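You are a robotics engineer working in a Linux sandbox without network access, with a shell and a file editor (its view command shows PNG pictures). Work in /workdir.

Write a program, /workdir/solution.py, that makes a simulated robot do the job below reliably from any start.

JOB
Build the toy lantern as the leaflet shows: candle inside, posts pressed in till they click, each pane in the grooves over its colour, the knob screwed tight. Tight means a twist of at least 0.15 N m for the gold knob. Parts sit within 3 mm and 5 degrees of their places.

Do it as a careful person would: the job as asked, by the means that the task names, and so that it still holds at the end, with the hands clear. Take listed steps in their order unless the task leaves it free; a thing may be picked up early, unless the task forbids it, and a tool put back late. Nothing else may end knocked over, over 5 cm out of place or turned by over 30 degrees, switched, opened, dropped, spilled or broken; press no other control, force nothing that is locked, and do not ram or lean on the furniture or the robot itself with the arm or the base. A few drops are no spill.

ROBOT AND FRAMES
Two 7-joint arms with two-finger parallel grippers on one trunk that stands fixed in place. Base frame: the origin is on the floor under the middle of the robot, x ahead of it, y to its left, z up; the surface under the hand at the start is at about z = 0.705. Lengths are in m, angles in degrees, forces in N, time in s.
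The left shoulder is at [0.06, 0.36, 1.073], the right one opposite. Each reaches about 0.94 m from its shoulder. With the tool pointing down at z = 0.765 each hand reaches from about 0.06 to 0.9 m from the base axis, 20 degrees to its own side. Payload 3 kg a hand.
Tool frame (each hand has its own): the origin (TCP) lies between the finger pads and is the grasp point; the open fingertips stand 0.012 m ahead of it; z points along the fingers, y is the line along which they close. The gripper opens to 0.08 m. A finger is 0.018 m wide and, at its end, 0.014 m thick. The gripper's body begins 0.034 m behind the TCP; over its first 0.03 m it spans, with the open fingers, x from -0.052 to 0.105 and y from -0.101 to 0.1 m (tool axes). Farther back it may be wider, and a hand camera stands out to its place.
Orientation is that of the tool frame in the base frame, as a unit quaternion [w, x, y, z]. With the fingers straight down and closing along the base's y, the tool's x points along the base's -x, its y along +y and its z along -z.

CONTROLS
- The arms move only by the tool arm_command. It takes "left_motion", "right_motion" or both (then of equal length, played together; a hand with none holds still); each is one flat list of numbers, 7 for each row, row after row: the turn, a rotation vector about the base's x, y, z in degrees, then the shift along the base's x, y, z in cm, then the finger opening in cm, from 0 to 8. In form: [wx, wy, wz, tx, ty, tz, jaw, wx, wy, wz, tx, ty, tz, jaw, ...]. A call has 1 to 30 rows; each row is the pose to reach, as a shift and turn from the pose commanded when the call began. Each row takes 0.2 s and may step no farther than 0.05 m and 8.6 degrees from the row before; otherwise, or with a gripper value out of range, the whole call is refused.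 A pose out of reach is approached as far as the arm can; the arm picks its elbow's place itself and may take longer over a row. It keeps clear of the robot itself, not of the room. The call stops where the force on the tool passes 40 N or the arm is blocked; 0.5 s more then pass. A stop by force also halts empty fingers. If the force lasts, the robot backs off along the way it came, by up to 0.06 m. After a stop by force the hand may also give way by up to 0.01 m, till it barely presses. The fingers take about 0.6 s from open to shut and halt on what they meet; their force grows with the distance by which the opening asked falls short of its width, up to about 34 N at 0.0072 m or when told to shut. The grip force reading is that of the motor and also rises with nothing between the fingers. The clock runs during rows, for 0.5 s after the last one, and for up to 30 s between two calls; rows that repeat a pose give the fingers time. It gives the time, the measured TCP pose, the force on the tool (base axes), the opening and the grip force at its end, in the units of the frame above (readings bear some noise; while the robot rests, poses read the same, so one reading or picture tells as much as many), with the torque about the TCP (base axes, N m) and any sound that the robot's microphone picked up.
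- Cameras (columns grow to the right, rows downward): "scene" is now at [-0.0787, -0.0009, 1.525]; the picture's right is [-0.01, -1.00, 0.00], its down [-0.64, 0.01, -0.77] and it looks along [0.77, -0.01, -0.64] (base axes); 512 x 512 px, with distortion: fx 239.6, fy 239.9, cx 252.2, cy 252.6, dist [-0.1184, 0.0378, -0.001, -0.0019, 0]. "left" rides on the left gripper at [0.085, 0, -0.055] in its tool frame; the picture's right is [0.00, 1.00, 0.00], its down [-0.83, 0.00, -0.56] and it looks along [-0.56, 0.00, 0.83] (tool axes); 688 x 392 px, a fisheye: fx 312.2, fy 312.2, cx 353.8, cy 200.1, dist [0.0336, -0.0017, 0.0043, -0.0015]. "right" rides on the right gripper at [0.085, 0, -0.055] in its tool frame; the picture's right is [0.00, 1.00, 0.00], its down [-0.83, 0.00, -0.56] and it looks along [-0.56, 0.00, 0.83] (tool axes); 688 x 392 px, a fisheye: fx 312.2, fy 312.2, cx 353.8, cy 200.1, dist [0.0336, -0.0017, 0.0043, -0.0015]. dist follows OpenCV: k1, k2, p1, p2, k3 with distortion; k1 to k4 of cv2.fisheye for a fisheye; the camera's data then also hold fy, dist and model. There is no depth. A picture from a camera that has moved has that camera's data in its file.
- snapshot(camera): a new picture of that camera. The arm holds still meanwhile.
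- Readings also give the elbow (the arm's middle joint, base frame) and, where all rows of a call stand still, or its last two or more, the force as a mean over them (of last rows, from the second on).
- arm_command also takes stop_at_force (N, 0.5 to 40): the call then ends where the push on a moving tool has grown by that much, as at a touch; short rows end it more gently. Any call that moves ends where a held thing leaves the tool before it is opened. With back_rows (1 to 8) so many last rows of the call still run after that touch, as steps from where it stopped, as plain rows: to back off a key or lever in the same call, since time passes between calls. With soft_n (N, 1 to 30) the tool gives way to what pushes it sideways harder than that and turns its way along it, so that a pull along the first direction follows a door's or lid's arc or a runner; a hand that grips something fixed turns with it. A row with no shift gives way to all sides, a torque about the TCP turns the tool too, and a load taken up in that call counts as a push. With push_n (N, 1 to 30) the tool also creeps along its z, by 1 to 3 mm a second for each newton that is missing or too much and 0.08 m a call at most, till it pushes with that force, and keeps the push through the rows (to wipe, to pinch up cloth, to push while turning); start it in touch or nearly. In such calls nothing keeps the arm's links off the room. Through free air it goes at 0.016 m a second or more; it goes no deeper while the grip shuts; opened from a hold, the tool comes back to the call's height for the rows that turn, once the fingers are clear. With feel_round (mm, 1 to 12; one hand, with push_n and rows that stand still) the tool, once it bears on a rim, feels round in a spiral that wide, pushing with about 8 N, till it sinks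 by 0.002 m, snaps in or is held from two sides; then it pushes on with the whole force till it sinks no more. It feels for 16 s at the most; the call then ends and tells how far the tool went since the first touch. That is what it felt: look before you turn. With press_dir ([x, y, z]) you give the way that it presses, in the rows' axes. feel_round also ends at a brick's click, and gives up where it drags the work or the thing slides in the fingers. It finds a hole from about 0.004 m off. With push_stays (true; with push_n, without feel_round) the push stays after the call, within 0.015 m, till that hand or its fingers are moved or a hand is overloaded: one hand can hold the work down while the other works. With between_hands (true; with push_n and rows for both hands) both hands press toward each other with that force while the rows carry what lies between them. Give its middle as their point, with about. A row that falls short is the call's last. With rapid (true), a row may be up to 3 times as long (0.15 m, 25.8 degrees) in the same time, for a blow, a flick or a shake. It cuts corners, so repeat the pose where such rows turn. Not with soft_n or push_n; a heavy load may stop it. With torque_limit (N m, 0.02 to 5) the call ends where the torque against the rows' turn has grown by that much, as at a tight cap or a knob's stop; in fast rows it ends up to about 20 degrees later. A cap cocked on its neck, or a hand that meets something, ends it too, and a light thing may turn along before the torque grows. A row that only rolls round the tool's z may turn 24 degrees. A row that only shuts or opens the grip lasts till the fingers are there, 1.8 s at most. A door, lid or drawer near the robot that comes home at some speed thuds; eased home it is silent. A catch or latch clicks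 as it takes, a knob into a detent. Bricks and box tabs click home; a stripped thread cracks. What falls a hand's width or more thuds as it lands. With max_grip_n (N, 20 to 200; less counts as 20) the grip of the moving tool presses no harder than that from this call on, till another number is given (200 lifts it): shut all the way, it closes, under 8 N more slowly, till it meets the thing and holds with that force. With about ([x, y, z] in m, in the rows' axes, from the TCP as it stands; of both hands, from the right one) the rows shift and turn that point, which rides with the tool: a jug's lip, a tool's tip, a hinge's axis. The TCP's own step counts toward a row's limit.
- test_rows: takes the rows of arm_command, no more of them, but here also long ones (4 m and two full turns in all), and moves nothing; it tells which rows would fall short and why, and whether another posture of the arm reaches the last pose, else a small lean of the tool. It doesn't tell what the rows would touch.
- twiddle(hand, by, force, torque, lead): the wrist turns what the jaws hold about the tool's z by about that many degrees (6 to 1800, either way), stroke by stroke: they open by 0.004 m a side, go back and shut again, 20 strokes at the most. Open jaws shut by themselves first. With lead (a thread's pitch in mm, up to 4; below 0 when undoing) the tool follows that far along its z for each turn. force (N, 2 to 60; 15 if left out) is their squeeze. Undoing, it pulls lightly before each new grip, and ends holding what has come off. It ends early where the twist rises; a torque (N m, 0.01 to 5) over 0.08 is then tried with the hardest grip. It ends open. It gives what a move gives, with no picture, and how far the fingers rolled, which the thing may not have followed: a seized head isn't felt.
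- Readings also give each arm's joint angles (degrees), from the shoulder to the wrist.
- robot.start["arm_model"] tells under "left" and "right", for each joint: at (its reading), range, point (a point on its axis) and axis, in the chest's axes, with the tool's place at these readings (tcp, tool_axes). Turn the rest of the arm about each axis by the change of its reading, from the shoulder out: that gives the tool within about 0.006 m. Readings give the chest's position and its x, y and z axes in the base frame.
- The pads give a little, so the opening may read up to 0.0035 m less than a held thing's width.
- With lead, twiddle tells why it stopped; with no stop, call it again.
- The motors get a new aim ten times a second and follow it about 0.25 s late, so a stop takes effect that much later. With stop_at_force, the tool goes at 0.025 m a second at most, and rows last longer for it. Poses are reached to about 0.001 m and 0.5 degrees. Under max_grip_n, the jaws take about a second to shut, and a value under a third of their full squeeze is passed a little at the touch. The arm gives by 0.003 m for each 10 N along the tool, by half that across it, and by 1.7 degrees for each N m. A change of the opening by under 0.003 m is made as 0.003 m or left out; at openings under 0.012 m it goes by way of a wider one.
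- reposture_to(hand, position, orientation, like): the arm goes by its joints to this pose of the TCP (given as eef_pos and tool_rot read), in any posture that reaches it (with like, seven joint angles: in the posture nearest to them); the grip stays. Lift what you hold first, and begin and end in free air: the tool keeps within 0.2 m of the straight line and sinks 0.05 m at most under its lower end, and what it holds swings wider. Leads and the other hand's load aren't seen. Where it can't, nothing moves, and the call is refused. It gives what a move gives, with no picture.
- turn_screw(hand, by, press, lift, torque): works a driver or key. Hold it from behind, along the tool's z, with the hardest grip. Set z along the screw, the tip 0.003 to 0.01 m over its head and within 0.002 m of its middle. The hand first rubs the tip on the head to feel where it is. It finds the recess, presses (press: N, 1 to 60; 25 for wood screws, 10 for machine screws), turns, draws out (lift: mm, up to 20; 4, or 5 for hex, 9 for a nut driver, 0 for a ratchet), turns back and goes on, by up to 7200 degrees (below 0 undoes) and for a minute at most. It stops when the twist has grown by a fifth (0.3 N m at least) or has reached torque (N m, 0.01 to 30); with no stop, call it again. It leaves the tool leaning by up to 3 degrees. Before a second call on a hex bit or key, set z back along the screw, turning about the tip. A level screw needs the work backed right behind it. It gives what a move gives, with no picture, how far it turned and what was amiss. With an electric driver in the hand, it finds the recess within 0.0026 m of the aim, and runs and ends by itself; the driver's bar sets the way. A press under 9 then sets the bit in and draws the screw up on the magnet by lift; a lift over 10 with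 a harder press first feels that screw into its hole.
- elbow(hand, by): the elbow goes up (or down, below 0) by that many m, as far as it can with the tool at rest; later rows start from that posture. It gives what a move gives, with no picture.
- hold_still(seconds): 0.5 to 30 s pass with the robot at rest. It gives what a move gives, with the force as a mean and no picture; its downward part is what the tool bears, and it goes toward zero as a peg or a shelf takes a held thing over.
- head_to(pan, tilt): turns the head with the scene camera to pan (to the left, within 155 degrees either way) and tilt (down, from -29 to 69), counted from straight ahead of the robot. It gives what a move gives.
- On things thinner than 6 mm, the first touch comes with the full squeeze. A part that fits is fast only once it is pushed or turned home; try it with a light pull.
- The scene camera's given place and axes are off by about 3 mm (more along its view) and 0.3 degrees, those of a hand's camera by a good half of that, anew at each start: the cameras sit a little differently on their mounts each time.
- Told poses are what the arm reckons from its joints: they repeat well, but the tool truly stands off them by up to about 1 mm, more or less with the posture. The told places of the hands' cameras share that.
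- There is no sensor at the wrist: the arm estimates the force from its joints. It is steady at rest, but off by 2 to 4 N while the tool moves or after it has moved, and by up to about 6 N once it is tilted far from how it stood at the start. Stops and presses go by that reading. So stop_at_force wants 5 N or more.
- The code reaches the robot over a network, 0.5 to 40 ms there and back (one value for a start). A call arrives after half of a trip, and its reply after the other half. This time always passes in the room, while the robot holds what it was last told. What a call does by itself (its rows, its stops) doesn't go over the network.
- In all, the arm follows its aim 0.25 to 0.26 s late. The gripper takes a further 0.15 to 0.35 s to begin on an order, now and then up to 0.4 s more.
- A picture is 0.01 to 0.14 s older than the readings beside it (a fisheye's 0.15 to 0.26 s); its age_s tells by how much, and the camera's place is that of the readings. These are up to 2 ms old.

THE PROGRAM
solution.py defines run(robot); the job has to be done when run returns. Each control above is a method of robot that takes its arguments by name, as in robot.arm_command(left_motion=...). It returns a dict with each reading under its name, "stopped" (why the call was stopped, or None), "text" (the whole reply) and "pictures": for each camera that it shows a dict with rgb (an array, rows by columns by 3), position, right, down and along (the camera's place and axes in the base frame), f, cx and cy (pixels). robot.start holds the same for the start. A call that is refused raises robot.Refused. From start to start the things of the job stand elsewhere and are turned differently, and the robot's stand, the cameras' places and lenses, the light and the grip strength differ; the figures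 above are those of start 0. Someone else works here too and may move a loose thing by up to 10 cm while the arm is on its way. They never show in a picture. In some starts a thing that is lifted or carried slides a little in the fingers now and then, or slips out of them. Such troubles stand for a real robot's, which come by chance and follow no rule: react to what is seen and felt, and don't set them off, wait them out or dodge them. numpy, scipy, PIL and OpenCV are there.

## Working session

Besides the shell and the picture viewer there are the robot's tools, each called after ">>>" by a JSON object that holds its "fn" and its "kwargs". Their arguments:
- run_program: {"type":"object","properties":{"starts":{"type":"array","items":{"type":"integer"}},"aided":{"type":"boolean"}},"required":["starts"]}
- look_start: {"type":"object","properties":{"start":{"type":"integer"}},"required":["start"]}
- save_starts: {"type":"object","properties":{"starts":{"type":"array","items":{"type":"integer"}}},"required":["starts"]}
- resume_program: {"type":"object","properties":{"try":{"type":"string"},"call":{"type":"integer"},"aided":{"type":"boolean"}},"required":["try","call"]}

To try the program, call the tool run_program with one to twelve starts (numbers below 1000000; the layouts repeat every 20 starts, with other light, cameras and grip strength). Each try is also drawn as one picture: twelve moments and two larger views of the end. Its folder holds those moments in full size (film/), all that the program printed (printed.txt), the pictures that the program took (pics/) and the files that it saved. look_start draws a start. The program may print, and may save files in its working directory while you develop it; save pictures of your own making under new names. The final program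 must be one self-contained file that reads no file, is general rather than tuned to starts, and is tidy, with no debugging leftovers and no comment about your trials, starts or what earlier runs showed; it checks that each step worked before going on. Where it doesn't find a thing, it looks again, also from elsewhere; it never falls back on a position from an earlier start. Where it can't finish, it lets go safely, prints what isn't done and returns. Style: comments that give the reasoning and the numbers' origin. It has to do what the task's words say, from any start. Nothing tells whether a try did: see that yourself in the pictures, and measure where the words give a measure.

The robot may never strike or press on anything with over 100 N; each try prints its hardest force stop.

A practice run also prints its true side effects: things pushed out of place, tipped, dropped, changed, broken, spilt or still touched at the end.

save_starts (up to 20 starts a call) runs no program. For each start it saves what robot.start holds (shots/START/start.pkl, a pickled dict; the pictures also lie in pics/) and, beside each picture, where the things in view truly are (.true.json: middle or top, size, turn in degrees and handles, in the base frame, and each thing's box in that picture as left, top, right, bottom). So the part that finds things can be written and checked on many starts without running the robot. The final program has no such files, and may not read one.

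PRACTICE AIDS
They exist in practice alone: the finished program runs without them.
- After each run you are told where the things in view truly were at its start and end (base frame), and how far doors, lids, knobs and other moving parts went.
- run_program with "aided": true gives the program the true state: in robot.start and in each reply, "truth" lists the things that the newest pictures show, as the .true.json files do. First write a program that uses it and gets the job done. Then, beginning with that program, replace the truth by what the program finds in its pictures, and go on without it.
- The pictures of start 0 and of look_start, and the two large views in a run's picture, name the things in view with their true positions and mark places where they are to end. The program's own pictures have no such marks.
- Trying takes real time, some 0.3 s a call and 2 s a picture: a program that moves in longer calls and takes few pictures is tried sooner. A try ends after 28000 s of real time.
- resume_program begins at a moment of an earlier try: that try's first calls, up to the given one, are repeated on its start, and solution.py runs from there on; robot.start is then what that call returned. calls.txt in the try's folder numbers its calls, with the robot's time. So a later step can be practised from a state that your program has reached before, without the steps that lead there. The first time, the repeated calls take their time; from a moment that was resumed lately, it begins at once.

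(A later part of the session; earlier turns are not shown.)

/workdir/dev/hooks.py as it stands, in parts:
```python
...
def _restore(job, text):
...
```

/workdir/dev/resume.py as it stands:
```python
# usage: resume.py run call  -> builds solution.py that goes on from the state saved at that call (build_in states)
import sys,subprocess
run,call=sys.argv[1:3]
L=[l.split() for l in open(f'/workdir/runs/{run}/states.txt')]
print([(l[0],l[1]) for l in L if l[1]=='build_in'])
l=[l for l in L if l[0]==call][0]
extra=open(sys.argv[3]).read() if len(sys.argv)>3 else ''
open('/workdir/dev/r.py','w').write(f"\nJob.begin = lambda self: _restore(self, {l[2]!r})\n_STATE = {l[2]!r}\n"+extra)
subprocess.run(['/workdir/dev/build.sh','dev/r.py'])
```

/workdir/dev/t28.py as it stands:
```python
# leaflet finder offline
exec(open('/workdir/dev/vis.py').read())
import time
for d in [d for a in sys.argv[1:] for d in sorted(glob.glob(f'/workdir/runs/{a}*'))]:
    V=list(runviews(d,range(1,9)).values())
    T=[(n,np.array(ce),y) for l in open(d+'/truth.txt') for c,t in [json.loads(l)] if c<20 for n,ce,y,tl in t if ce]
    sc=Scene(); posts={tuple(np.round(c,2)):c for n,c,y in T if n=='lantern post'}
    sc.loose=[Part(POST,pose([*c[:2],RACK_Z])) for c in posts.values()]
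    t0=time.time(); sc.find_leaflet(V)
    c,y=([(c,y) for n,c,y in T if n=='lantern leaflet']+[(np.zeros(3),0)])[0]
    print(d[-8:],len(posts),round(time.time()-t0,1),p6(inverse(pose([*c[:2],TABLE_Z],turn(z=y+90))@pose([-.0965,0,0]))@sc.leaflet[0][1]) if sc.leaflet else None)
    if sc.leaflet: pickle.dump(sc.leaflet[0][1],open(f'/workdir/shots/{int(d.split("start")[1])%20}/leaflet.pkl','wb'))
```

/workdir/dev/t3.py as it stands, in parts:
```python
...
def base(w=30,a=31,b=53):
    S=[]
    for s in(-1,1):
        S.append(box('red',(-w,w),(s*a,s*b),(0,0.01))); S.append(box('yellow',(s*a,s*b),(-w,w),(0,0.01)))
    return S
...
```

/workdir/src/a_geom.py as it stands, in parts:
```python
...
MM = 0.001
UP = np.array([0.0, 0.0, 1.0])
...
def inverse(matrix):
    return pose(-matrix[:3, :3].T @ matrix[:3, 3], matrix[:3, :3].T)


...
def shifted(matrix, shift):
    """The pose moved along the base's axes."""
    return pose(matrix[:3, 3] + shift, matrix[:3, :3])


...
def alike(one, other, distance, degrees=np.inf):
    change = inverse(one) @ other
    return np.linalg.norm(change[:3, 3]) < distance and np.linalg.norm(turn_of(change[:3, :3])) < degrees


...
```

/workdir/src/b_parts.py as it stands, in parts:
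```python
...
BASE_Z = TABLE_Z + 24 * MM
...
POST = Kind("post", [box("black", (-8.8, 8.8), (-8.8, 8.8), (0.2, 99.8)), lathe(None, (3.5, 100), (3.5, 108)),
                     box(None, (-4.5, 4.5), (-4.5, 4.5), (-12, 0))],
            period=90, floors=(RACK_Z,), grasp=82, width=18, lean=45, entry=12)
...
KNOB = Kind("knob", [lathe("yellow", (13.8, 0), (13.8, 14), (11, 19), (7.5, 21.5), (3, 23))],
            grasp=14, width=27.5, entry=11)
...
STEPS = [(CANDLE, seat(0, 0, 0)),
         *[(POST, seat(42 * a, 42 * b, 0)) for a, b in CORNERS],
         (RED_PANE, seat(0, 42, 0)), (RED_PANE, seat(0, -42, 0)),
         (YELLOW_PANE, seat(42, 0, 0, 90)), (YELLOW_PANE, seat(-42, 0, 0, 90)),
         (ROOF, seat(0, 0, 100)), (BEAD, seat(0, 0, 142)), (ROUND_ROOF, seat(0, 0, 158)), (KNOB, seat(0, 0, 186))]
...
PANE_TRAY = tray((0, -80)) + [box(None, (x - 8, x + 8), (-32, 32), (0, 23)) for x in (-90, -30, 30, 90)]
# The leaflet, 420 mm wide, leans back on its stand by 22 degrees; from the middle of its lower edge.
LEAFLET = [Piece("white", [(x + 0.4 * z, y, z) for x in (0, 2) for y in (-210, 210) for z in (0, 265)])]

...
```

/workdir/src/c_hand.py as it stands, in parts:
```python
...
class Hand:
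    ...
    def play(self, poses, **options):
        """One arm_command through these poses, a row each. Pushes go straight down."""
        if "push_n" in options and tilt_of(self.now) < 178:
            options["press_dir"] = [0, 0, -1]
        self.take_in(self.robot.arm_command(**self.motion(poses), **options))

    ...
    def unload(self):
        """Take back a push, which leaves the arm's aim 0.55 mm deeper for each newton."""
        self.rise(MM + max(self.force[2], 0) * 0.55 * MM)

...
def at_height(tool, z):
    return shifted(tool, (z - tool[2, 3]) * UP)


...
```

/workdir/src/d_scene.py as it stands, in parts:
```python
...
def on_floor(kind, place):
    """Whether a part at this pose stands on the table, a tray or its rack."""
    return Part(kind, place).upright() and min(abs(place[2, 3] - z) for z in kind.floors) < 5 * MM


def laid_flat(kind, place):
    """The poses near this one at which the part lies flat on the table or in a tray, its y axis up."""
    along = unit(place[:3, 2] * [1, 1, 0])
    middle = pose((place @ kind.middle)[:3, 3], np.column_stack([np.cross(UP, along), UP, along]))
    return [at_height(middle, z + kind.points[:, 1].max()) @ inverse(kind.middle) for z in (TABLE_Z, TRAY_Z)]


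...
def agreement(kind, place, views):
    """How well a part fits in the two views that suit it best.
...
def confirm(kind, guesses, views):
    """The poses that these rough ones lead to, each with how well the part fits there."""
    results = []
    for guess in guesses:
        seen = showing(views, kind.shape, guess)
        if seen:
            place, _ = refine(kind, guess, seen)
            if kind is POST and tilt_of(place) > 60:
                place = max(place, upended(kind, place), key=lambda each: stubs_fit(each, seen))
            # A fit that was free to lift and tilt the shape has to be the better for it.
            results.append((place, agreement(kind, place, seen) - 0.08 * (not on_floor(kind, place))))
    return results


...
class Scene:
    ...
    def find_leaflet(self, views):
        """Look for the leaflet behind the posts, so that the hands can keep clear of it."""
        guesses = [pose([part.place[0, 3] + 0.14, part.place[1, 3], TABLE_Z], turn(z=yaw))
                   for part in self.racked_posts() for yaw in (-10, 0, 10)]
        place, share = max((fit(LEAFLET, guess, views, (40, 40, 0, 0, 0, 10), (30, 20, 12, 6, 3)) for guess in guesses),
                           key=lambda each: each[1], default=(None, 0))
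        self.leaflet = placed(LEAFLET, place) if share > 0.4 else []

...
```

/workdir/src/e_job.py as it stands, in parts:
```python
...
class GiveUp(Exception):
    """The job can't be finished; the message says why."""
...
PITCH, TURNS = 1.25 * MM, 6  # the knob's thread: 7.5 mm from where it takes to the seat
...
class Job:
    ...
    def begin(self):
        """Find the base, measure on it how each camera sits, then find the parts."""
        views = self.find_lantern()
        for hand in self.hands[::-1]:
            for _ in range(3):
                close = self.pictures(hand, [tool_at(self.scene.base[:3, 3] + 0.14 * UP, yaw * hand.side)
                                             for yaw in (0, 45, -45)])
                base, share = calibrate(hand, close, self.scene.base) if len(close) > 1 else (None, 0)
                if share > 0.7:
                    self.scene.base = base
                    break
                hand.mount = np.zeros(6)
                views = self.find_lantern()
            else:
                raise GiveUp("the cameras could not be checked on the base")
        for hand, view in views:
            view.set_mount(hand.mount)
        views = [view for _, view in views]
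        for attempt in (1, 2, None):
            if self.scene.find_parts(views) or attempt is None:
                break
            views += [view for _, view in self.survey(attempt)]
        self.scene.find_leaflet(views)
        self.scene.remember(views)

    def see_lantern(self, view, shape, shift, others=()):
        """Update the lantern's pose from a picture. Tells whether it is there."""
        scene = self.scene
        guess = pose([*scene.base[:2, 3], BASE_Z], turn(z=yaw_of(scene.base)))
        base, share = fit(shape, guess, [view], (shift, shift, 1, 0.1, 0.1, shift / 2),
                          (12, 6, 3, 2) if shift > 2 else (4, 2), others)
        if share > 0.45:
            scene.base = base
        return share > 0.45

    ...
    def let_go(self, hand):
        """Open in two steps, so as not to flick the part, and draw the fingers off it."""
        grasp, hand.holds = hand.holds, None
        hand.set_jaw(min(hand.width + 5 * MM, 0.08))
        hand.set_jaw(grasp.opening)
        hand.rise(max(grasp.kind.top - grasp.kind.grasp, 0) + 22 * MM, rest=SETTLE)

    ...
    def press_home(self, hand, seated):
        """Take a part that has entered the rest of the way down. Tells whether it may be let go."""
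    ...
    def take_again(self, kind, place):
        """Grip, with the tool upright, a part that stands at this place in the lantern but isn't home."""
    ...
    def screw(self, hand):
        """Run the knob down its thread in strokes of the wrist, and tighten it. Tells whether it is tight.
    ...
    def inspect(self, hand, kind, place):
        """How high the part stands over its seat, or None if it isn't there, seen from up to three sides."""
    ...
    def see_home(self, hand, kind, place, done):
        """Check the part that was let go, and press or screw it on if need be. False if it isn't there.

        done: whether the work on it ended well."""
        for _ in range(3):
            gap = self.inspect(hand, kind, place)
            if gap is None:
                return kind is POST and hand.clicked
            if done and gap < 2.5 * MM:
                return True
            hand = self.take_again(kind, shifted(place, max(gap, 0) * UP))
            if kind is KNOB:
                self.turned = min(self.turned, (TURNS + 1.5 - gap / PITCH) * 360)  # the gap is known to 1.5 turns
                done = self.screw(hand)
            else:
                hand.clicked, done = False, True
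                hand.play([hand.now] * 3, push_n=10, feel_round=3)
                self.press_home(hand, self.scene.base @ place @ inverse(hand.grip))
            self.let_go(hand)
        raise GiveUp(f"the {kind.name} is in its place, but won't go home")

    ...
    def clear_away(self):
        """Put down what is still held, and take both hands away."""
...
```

```bash
cd /workdir && sed -i 's/leans back on its stand by 22 degrees/leans back on its stand by 28 degrees/; s/(x + 0.4 \* z, y, z)/(x + 0.53 * z, y, z)/' src/b_parts.py && cat /tmp/o1.txt /tmp/o2.txt | cut -c1-200; free -m; ps aux --sort=-%cpu | head -4 | cut -c1-150
```

```text
== 031_start252 2 8 views 41 s
   post [758. 205. 719.] tilt 90 err [ 1. -0. -0.] true tilt 90 agree 1.00 left lean -90 edges False tooltilt 0 room 6
== 031_start252 3 8 views 41 s
   post [755. 194. 719.] tilt 90 err [1. 1. 0.] true tilt 90 agree 0.97 left lean -90 edges False tooltilt 0 room 2
== 031_start252 4 8 views 63 s
   post [747. 189. 736.] tilt 110 err [-5.  4. 17.] true tilt 90 agree 0.95 left lean -105 edges False tooltilt 21 room 16
== 031_start252 5 8 views 42 s
   post [753. 186. 719.] tilt 90 err [1. 1. 0.] true tilt 90 agree 0.97 left lean -90 edges False tooltilt 0 room 2
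== 031_start252 7 8 views 59 s
   post [750. 175. 719.] tilt 90 err [ 0.  0. -0.] true tilt 90 agree 0.93 None
== 031_start252 8 8 views 33 s
   post [749. 175. 721.] tilt 93 err [-1.  0.  2.] true tilt 90 agree 0.95 left lean -90 edges False tooltilt 3 room 16
== 031_start249 1 8 views 33 s
   candle [375.  62. 723.] tilt 90 err [ 1. -0. -0.] true tilt 91 agree 0.97 right lean 60 edges False tooltilt 33 room 16
   knob [400. 263. 717.] tilt 0 err [ 0.  2. -4.] true tilt 0 agree 1.00 left lean 0 edges False tooltilt 0 room 16
== 031_start257 1 8 views 29 s
   candle [550. 135. 727.] tilt 90 err [-1.  0. -1.] true tilt 91 agree 0.97 None
               total        used        free      shared  buff/cache   available
Mem:            3984         717        3114          13         390        3267
Swap:              0           0           0
USER       PID %CPU %MEM    VSZ   RSS TTY      STAT START   TIME COMMAND
root         1  0.3  0.3  66464 14476 ?        S<Ll 01:50   1:44 /process_api --firecracker-init --addr 0.0.0.0:2024 --max-ws-buffer-size 32768 --bloc
```

```bash
cd /workdir && cat /tmp/o2.txt | cut -c1-200; python3 dev/t28.py 028 029 | awk '{print $1,$4,$5,$6,$7,$8,$9,$10}' | grep -c None
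```

```text
== 031_start243 1 8 views 39 s
== 031_start243 3 8 views 51 s
   post [420. 394. 719.] tilt 90 err [-0.  1.  0.] true tilt 90 agree 1.00 left lean -90 edges False tooltilt 0 room 16
   post [438. 309. 725.] tilt 97 err [-0.  0.  0.] true tilt 97 agree 1.00 left lean -90 edges False tooltilt 7 room 16
== 031_start243 4 8 views 53 s
   post [438. 309. 725.] tilt 97 err [-0.  0.  0.] true tilt 97 agree 1.00 left lean -90 edges False tooltilt 7 room 16
   post [654. 159. 712.] tilt 90 err [ 1.  1. -2.] true tilt 90 agree 0.97 right lean -105 edges False tooltilt 15 room 16
== 031_start243 8 8 views 88 s
   post [626. 108. 713.] tilt 90 err [ 1.  1. -1.] true tilt 90 agree 1.00 None
== 031_start246 1 8 views 35 s
   post [585. 453. 718.] tilt 90 err [-0. -0. -1.] true tilt 90 agree 0.99 left lean -90 edges False tooltilt 8 room 10
== 031_start246 3 8 views 33 s
   red pane [538.  57. 707.] tilt 90 err [ 0. -2. -0.] true tilt 90 agree 1.00 None
== 031_start246 4 8 views 31 s
   red pane [508.  41. 706.] tilt 90 err [ 0. -1. -1.] true tilt 90 agree 1.00 None
== 031_start240 1 8 views 39 s
   post [606. 253. 730.] tilt 78 err [0. 0. 0.] true tilt 79 agree 0.99 left lean -90 edges False tooltilt 19 room 10
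2
```

```bash
cd /workdir && python3 - <<'E'
s=open('src/d_scene.py').read()
old=s[s.index("            # A fit that was free to lift and tilt"):s.index("    return results\n")]
s=s.replace(old,'''            # The freer a fit was to turn and lift the shape, the better it has to be.
            flat = any(alike(place, each, 2 * MM, 1) for each in laid_flat(kind, place))
            results.append((place, agreement(kind, place, seen) - (0 if on_floor(kind, place) else 0.04 if flat else 0.1)))
''')
open('src/d_scene.py','w').write(s)
E
sed -i 's/    if sc.leaflet: pickle/    if sc.leaflet: print("  share",round(fit(LEAFLET,sc.leaflet[0][1],V,(1,1,0,0,0,1),(3,))[1],2))\n    if sc.leaflet: pickle/' dev/t28.py; sed -i 's/self.leaflet = placed(LEAFLET, place) if share > 0.4/self.leaflet = placed(LEAFLET, place) if share > 0.25/' src/d_scene.py; python3 dev/t28.py 028 029 | paste - - | cut -c1-110
```

```text
start301 4 0.9 [ 1.97 -1.67  0.    0.    0.    0.55]	  share 0.75
start302 4 1.1 [1.36 2.03 0.   0.   0.   0.21]	  share 0.77
start304 4 1.2 [ 4.57 -3.44  0.    0.    0.    0.19]	  share 0.4
start306 4 1.1 [ 1.06 -0.93  0.    0.    0.   -0.  ]	  share 0.87
start307 4 1.2 [ 1.69  1.77  0.    0.    0.   -0.46]	  share 0.64
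start309 4 1.1 [ 1.08 -2.99  0.    0.    0.    0.42]	  share 0.63
start311 4 1.1 [2.74 3.   0.   0.   0.   0.09]	  share 0.52
start312 4 1.0 [ 3.34 -1.66  0.    0.    0.   -0.11]	  share 0.72
start313 4 0.9 [ 0.   -0.84  0.    0.    0.   -0.19]	  share 0.66
start314 4 1.1 [ 3.01 -0.65  0.    0.    0.    0.48]	  share 0.75
start320 4 1.0 [ 0.28  0.53  0.    0.    0.   -0.21]	  share 0.79
start323 4 1.1 [-0.98  0.24  0.    0.    0.   -0.13]	  share 0.6
start325 4 1.1 [-1.86 -0.35  0.    0.    0.   -0.25]	  share 0.81
start328 4 1.2 [ 2.73 -0.06  0.    0.    0.   -0.42]	  share 0.74
start330 4 1.2 [ 0.19 -1.29  0.    0.    0.    0.24]	  share 0.82
start335 4 1.2 [-0.3  -2.63  0.    0.    0.    0.45]	  share 0.36
start336 4 1.2 [ 1.22 -2.    0.    0.    0.    0.4 ]	  share 0.5
start337 4 1.1 [ 1.99 -1.94  0.    0.    0.    0.11]	  share 0.74
start338 4 1.1 [0.46 0.78 0.   0.   0.   0.04]	  share 0.69
start339 4 0.9 [ 239.71 -868.78    0.      0.      0.    -83.41]	  share 0.82
```

```bash
cd /workdir && python3 - <<'E'
import re,glob,numpy as np,collections
Z={'candle':0,'post':0,'red pane':0,'yellow pane':0,'square roof':100,'bead':142,'round roof':158,'knob':186}
A=collections.defaultdict(list);G=collections.defaultdict(list)
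for f in glob.glob('runs/02[89]*/log.txt'):
    L=open(f).read().split('\n'); k=None
    for i,l in enumerate(L):
        if l.startswith('> inspect'): k=' '.join(l.split()[3:]); s=i
        m=re.match(r'< inspect (-?[\d.]+)',l)
        if m:
            b=[x for x in L[s:i] if 'fit see_lantern' in x][-1]; z=float(re.findall(r'\] \[(.*?)\]',b)[0].split()[2])
            if float(b.split()[-1])>.45: A[k].append(z-729+float(m[1])); G[k].append(float(m[1]))
for k in A: print(k,len(A[k]),'abs',np.round(np.percentile(A[k],[0,10,50,90,100]),1),'gap',np.round(np.percentile(G[k],[0,50,100]),1))
E
```

```text
candle 20 abs [0.1 0.4 0.7 1.1 1.5] gap [0.2 0.6 0.9]
post 78 abs [-0.9 -0.6 -0.2  0.2  0.7] gap [-0.6 -0.2  0.2]
red pane 38 abs [-1.3 -1.1 -0.4  0.2  0.9] gap [-1.  -0.2  0.1]
yellow pane 38 abs [-1.9 -1.2 -0.5  0.3  0.8] gap [-1.1 -0.1  1.8]
square roof 19 abs [-0.8 -0.6 -0.2  0.   0.7] gap [-0.2  0.   0.1]
bead 18 abs [-0.4 -0.3 -0.   0.6  1. ] gap [-0.1  0.2  0.8]
round roof 18 abs [-0.6 -0.4  0.2  0.7  0.8] gap [-0.1  0.1  0.3]
knob 18 abs [-0.3 -0.1  0.2  1.7  9.4] gap [-0.2  0.4  9.5]
```

```bash
cd /workdir && python3 - <<'E'
def sub(path, old, new):
    s=open(path).read(); assert s.count(old)==1,(old,s.count(old)); open(path,'w').write(s.replace(old,new))
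J='src/e_job.py'
sub(J,'''        if share > 0.45:
            scene.base = base
''','''        if share > 0.45:  # it stands on the table: a fit that rises further has followed a roof that is off its pins
            scene.base = at_height(base, min(base[2, 3], BASE_Z + 1.5 * MM))
''')
s=open(J).read()
a=s.index("        for _ in range(3):\n            gap = self.inspect"); b=s.index("        raise GiveUp(f\"the {kind.name} is in its place")
s=s[:a]+'''        for spiral in (3, 6, 9, None):
            gap = self.inspect(hand, kind, place)
            if gap is None:
                return kind is POST and hand.clicked
            if done and gap < 2.5 * MM:
                return True
            if not spiral:
                break
            hand = self.take_again(kind, shifted(place, max(gap, 0) * UP))
            if kind is KNOB and not done:
                self.turned = min(self.turned, (TURNS + 1.5 - gap / PITCH) * 360)  # the gap is known to 1.5 turns
                done = self.screw(hand)
            else:
                hand.clicked, done = False, True
                hand.play([hand.now] * 3, push_n=10, feel_round=spiral)
                if kind is not KNOB:  # a tight knob stands high only with the roof under it
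                    self.press_home(hand, self.scene.base @ place @ inverse(hand.grip))
                hand.unload()
            self.let_go(hand)
'''+s[b:]
open(J,'w').write(s)
E
grep -n screw runs/031_start240/states.txt | cut -c1-30
cat > dev/x2.py <<'E'
def run(robot):
    job = Job(robot); _restore(job, _STATE); h = job.hands[0]; h.holds = None; h.jaw = 0.045
    try: print(job.see_home(h, KNOB, STEPS[-1][1], True))
    except GiveUp as e: print(e)
    job.clear_away()
E
c=$(grep " screw " runs/031_start240/states.txt | tail -1 | cut -d' ' -f1); python3 dev/resume.py 031_start240 $c dev/x2.py > /dev/null
```

```text
40:424 screw gASVXgUAAAAAAAB9l
```

>>> {"fn": "resume_program", "kwargs": {"try": "031_start240", "call": 499, "aided": true}}

```text
start 240: the program ran to its end; ended at 1004 s after 42 calls; force stops 0; side effects: none; picture: runs/034_start240/film.png
truly, at the start (base frame, m): lantern base middle [0.659, 0.052, 0.72], turned 100.0 degrees; toy candle middle [0.543, 0.009, 0.729], turned -113.0 degrees; red picture pane middle [0.682, -0.16, 0.759], turned -90.0 degrees; yellow picture pane middle [0.622, -0.16, 0.759], turned -90.0 degrees; yellow picture pane middle [0.502, -0.16, 0.759], turned -90.0 degrees; red picture pane middle [0.562, -0.16, 0.759], turned -90.0 degrees; square lantern roof middle [0.534, -0.302, 0.758], turned -90.0 degrees; green lantern bead middle [0.579, 0.422, 0.718], turned 60.0 degrees; round lantern roof middle [0.655, -0.268, 0.724], turned 95.0 degrees; lantern post middle [0.65, 0.389, 0.774], turned -94.0 degrees; lantern post middle [0.646, 0.329, 0.774], turned -94.0 degrees; lantern post middle [0.642, 0.27, 0.774], turned -94.0 degrees; lantern post middle [0.638, 0.21, 0.774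], turned -94.0 degrees; gold knob middle [0.508, 0.363, 0.721], turned 74.0 degrees; tray of lantern posts middle [0.584, 0.304, 0.715], turned -94.0 degrees; tray of lantern panes middle [0.59, -0.24, 0.716], turned -90.0 degrees
truly, at the end (base frame, m): lantern base middle [0.663, 0.057, 0.72], turned 95.0 degrees; red picture pane middle [0.705, 0.061, 0.778], turned -85.0 degrees; yellow picture pane middle [0.667, 0.015, 0.778], turned -175.0 degrees; red picture pane middle [0.622, 0.054, 0.778], turned -85.0 degrees; square lantern roof middle [0.653, 0.065, 0.886], turned -88.0 degrees; green lantern bead middle [0.653, 0.065, 0.887], turned 120.0 degrees; round lantern roof middle [0.654, 0.065, 0.909], turned 83.0 degrees; lantern post middle [0.618, 0.096, 0.777], turned 5.0 degrees; lantern post middle [0.625, 0.012, 0.777], turned 5.0 degrees; lantern post middle [0.708, 0.019, 0.777], turned 5.0 degrees; gold knob middle [0.653, 0.065, 0.934], turned 126.0 degrees; tray of lantern posts middle [0.584, 0.304, 0.715], turned -94.0 degrees; tray of lantern panes middle [0.59, -0.24, 0.716], turned -90.0 degrees; glockenspiel mallet middle [0.712, -0.52, 0.713], turned -90.0 degrees
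truly, parts that move: left birch drawer slides from 0 (shut) to 304 (open) mm: 0 at the start, 0 to 0 on the way, 0 at the end
the knob is in its place, but won't go home
```

```bash
cd /workdir && ls && cat dev/build.sh && wc -l src/*.py
```

```text
__pycache__
dev
old
pics
runs
shots
solution.py
src
start0
tools_show.py
#!/bin/bash
cd /workdir
if [ "$1" = final ]; then cat src/*.py > solution.py; else cat src/*.py dev/hooks.py $1 > solution.py; fi
python3 -m py_compile solution.py
  414 src/a_geom.py
   93 src/b_parts.py
  283 src/c_hand.py
  342 src/d_scene.py
  595 src/e_job.py
 1727 total
```

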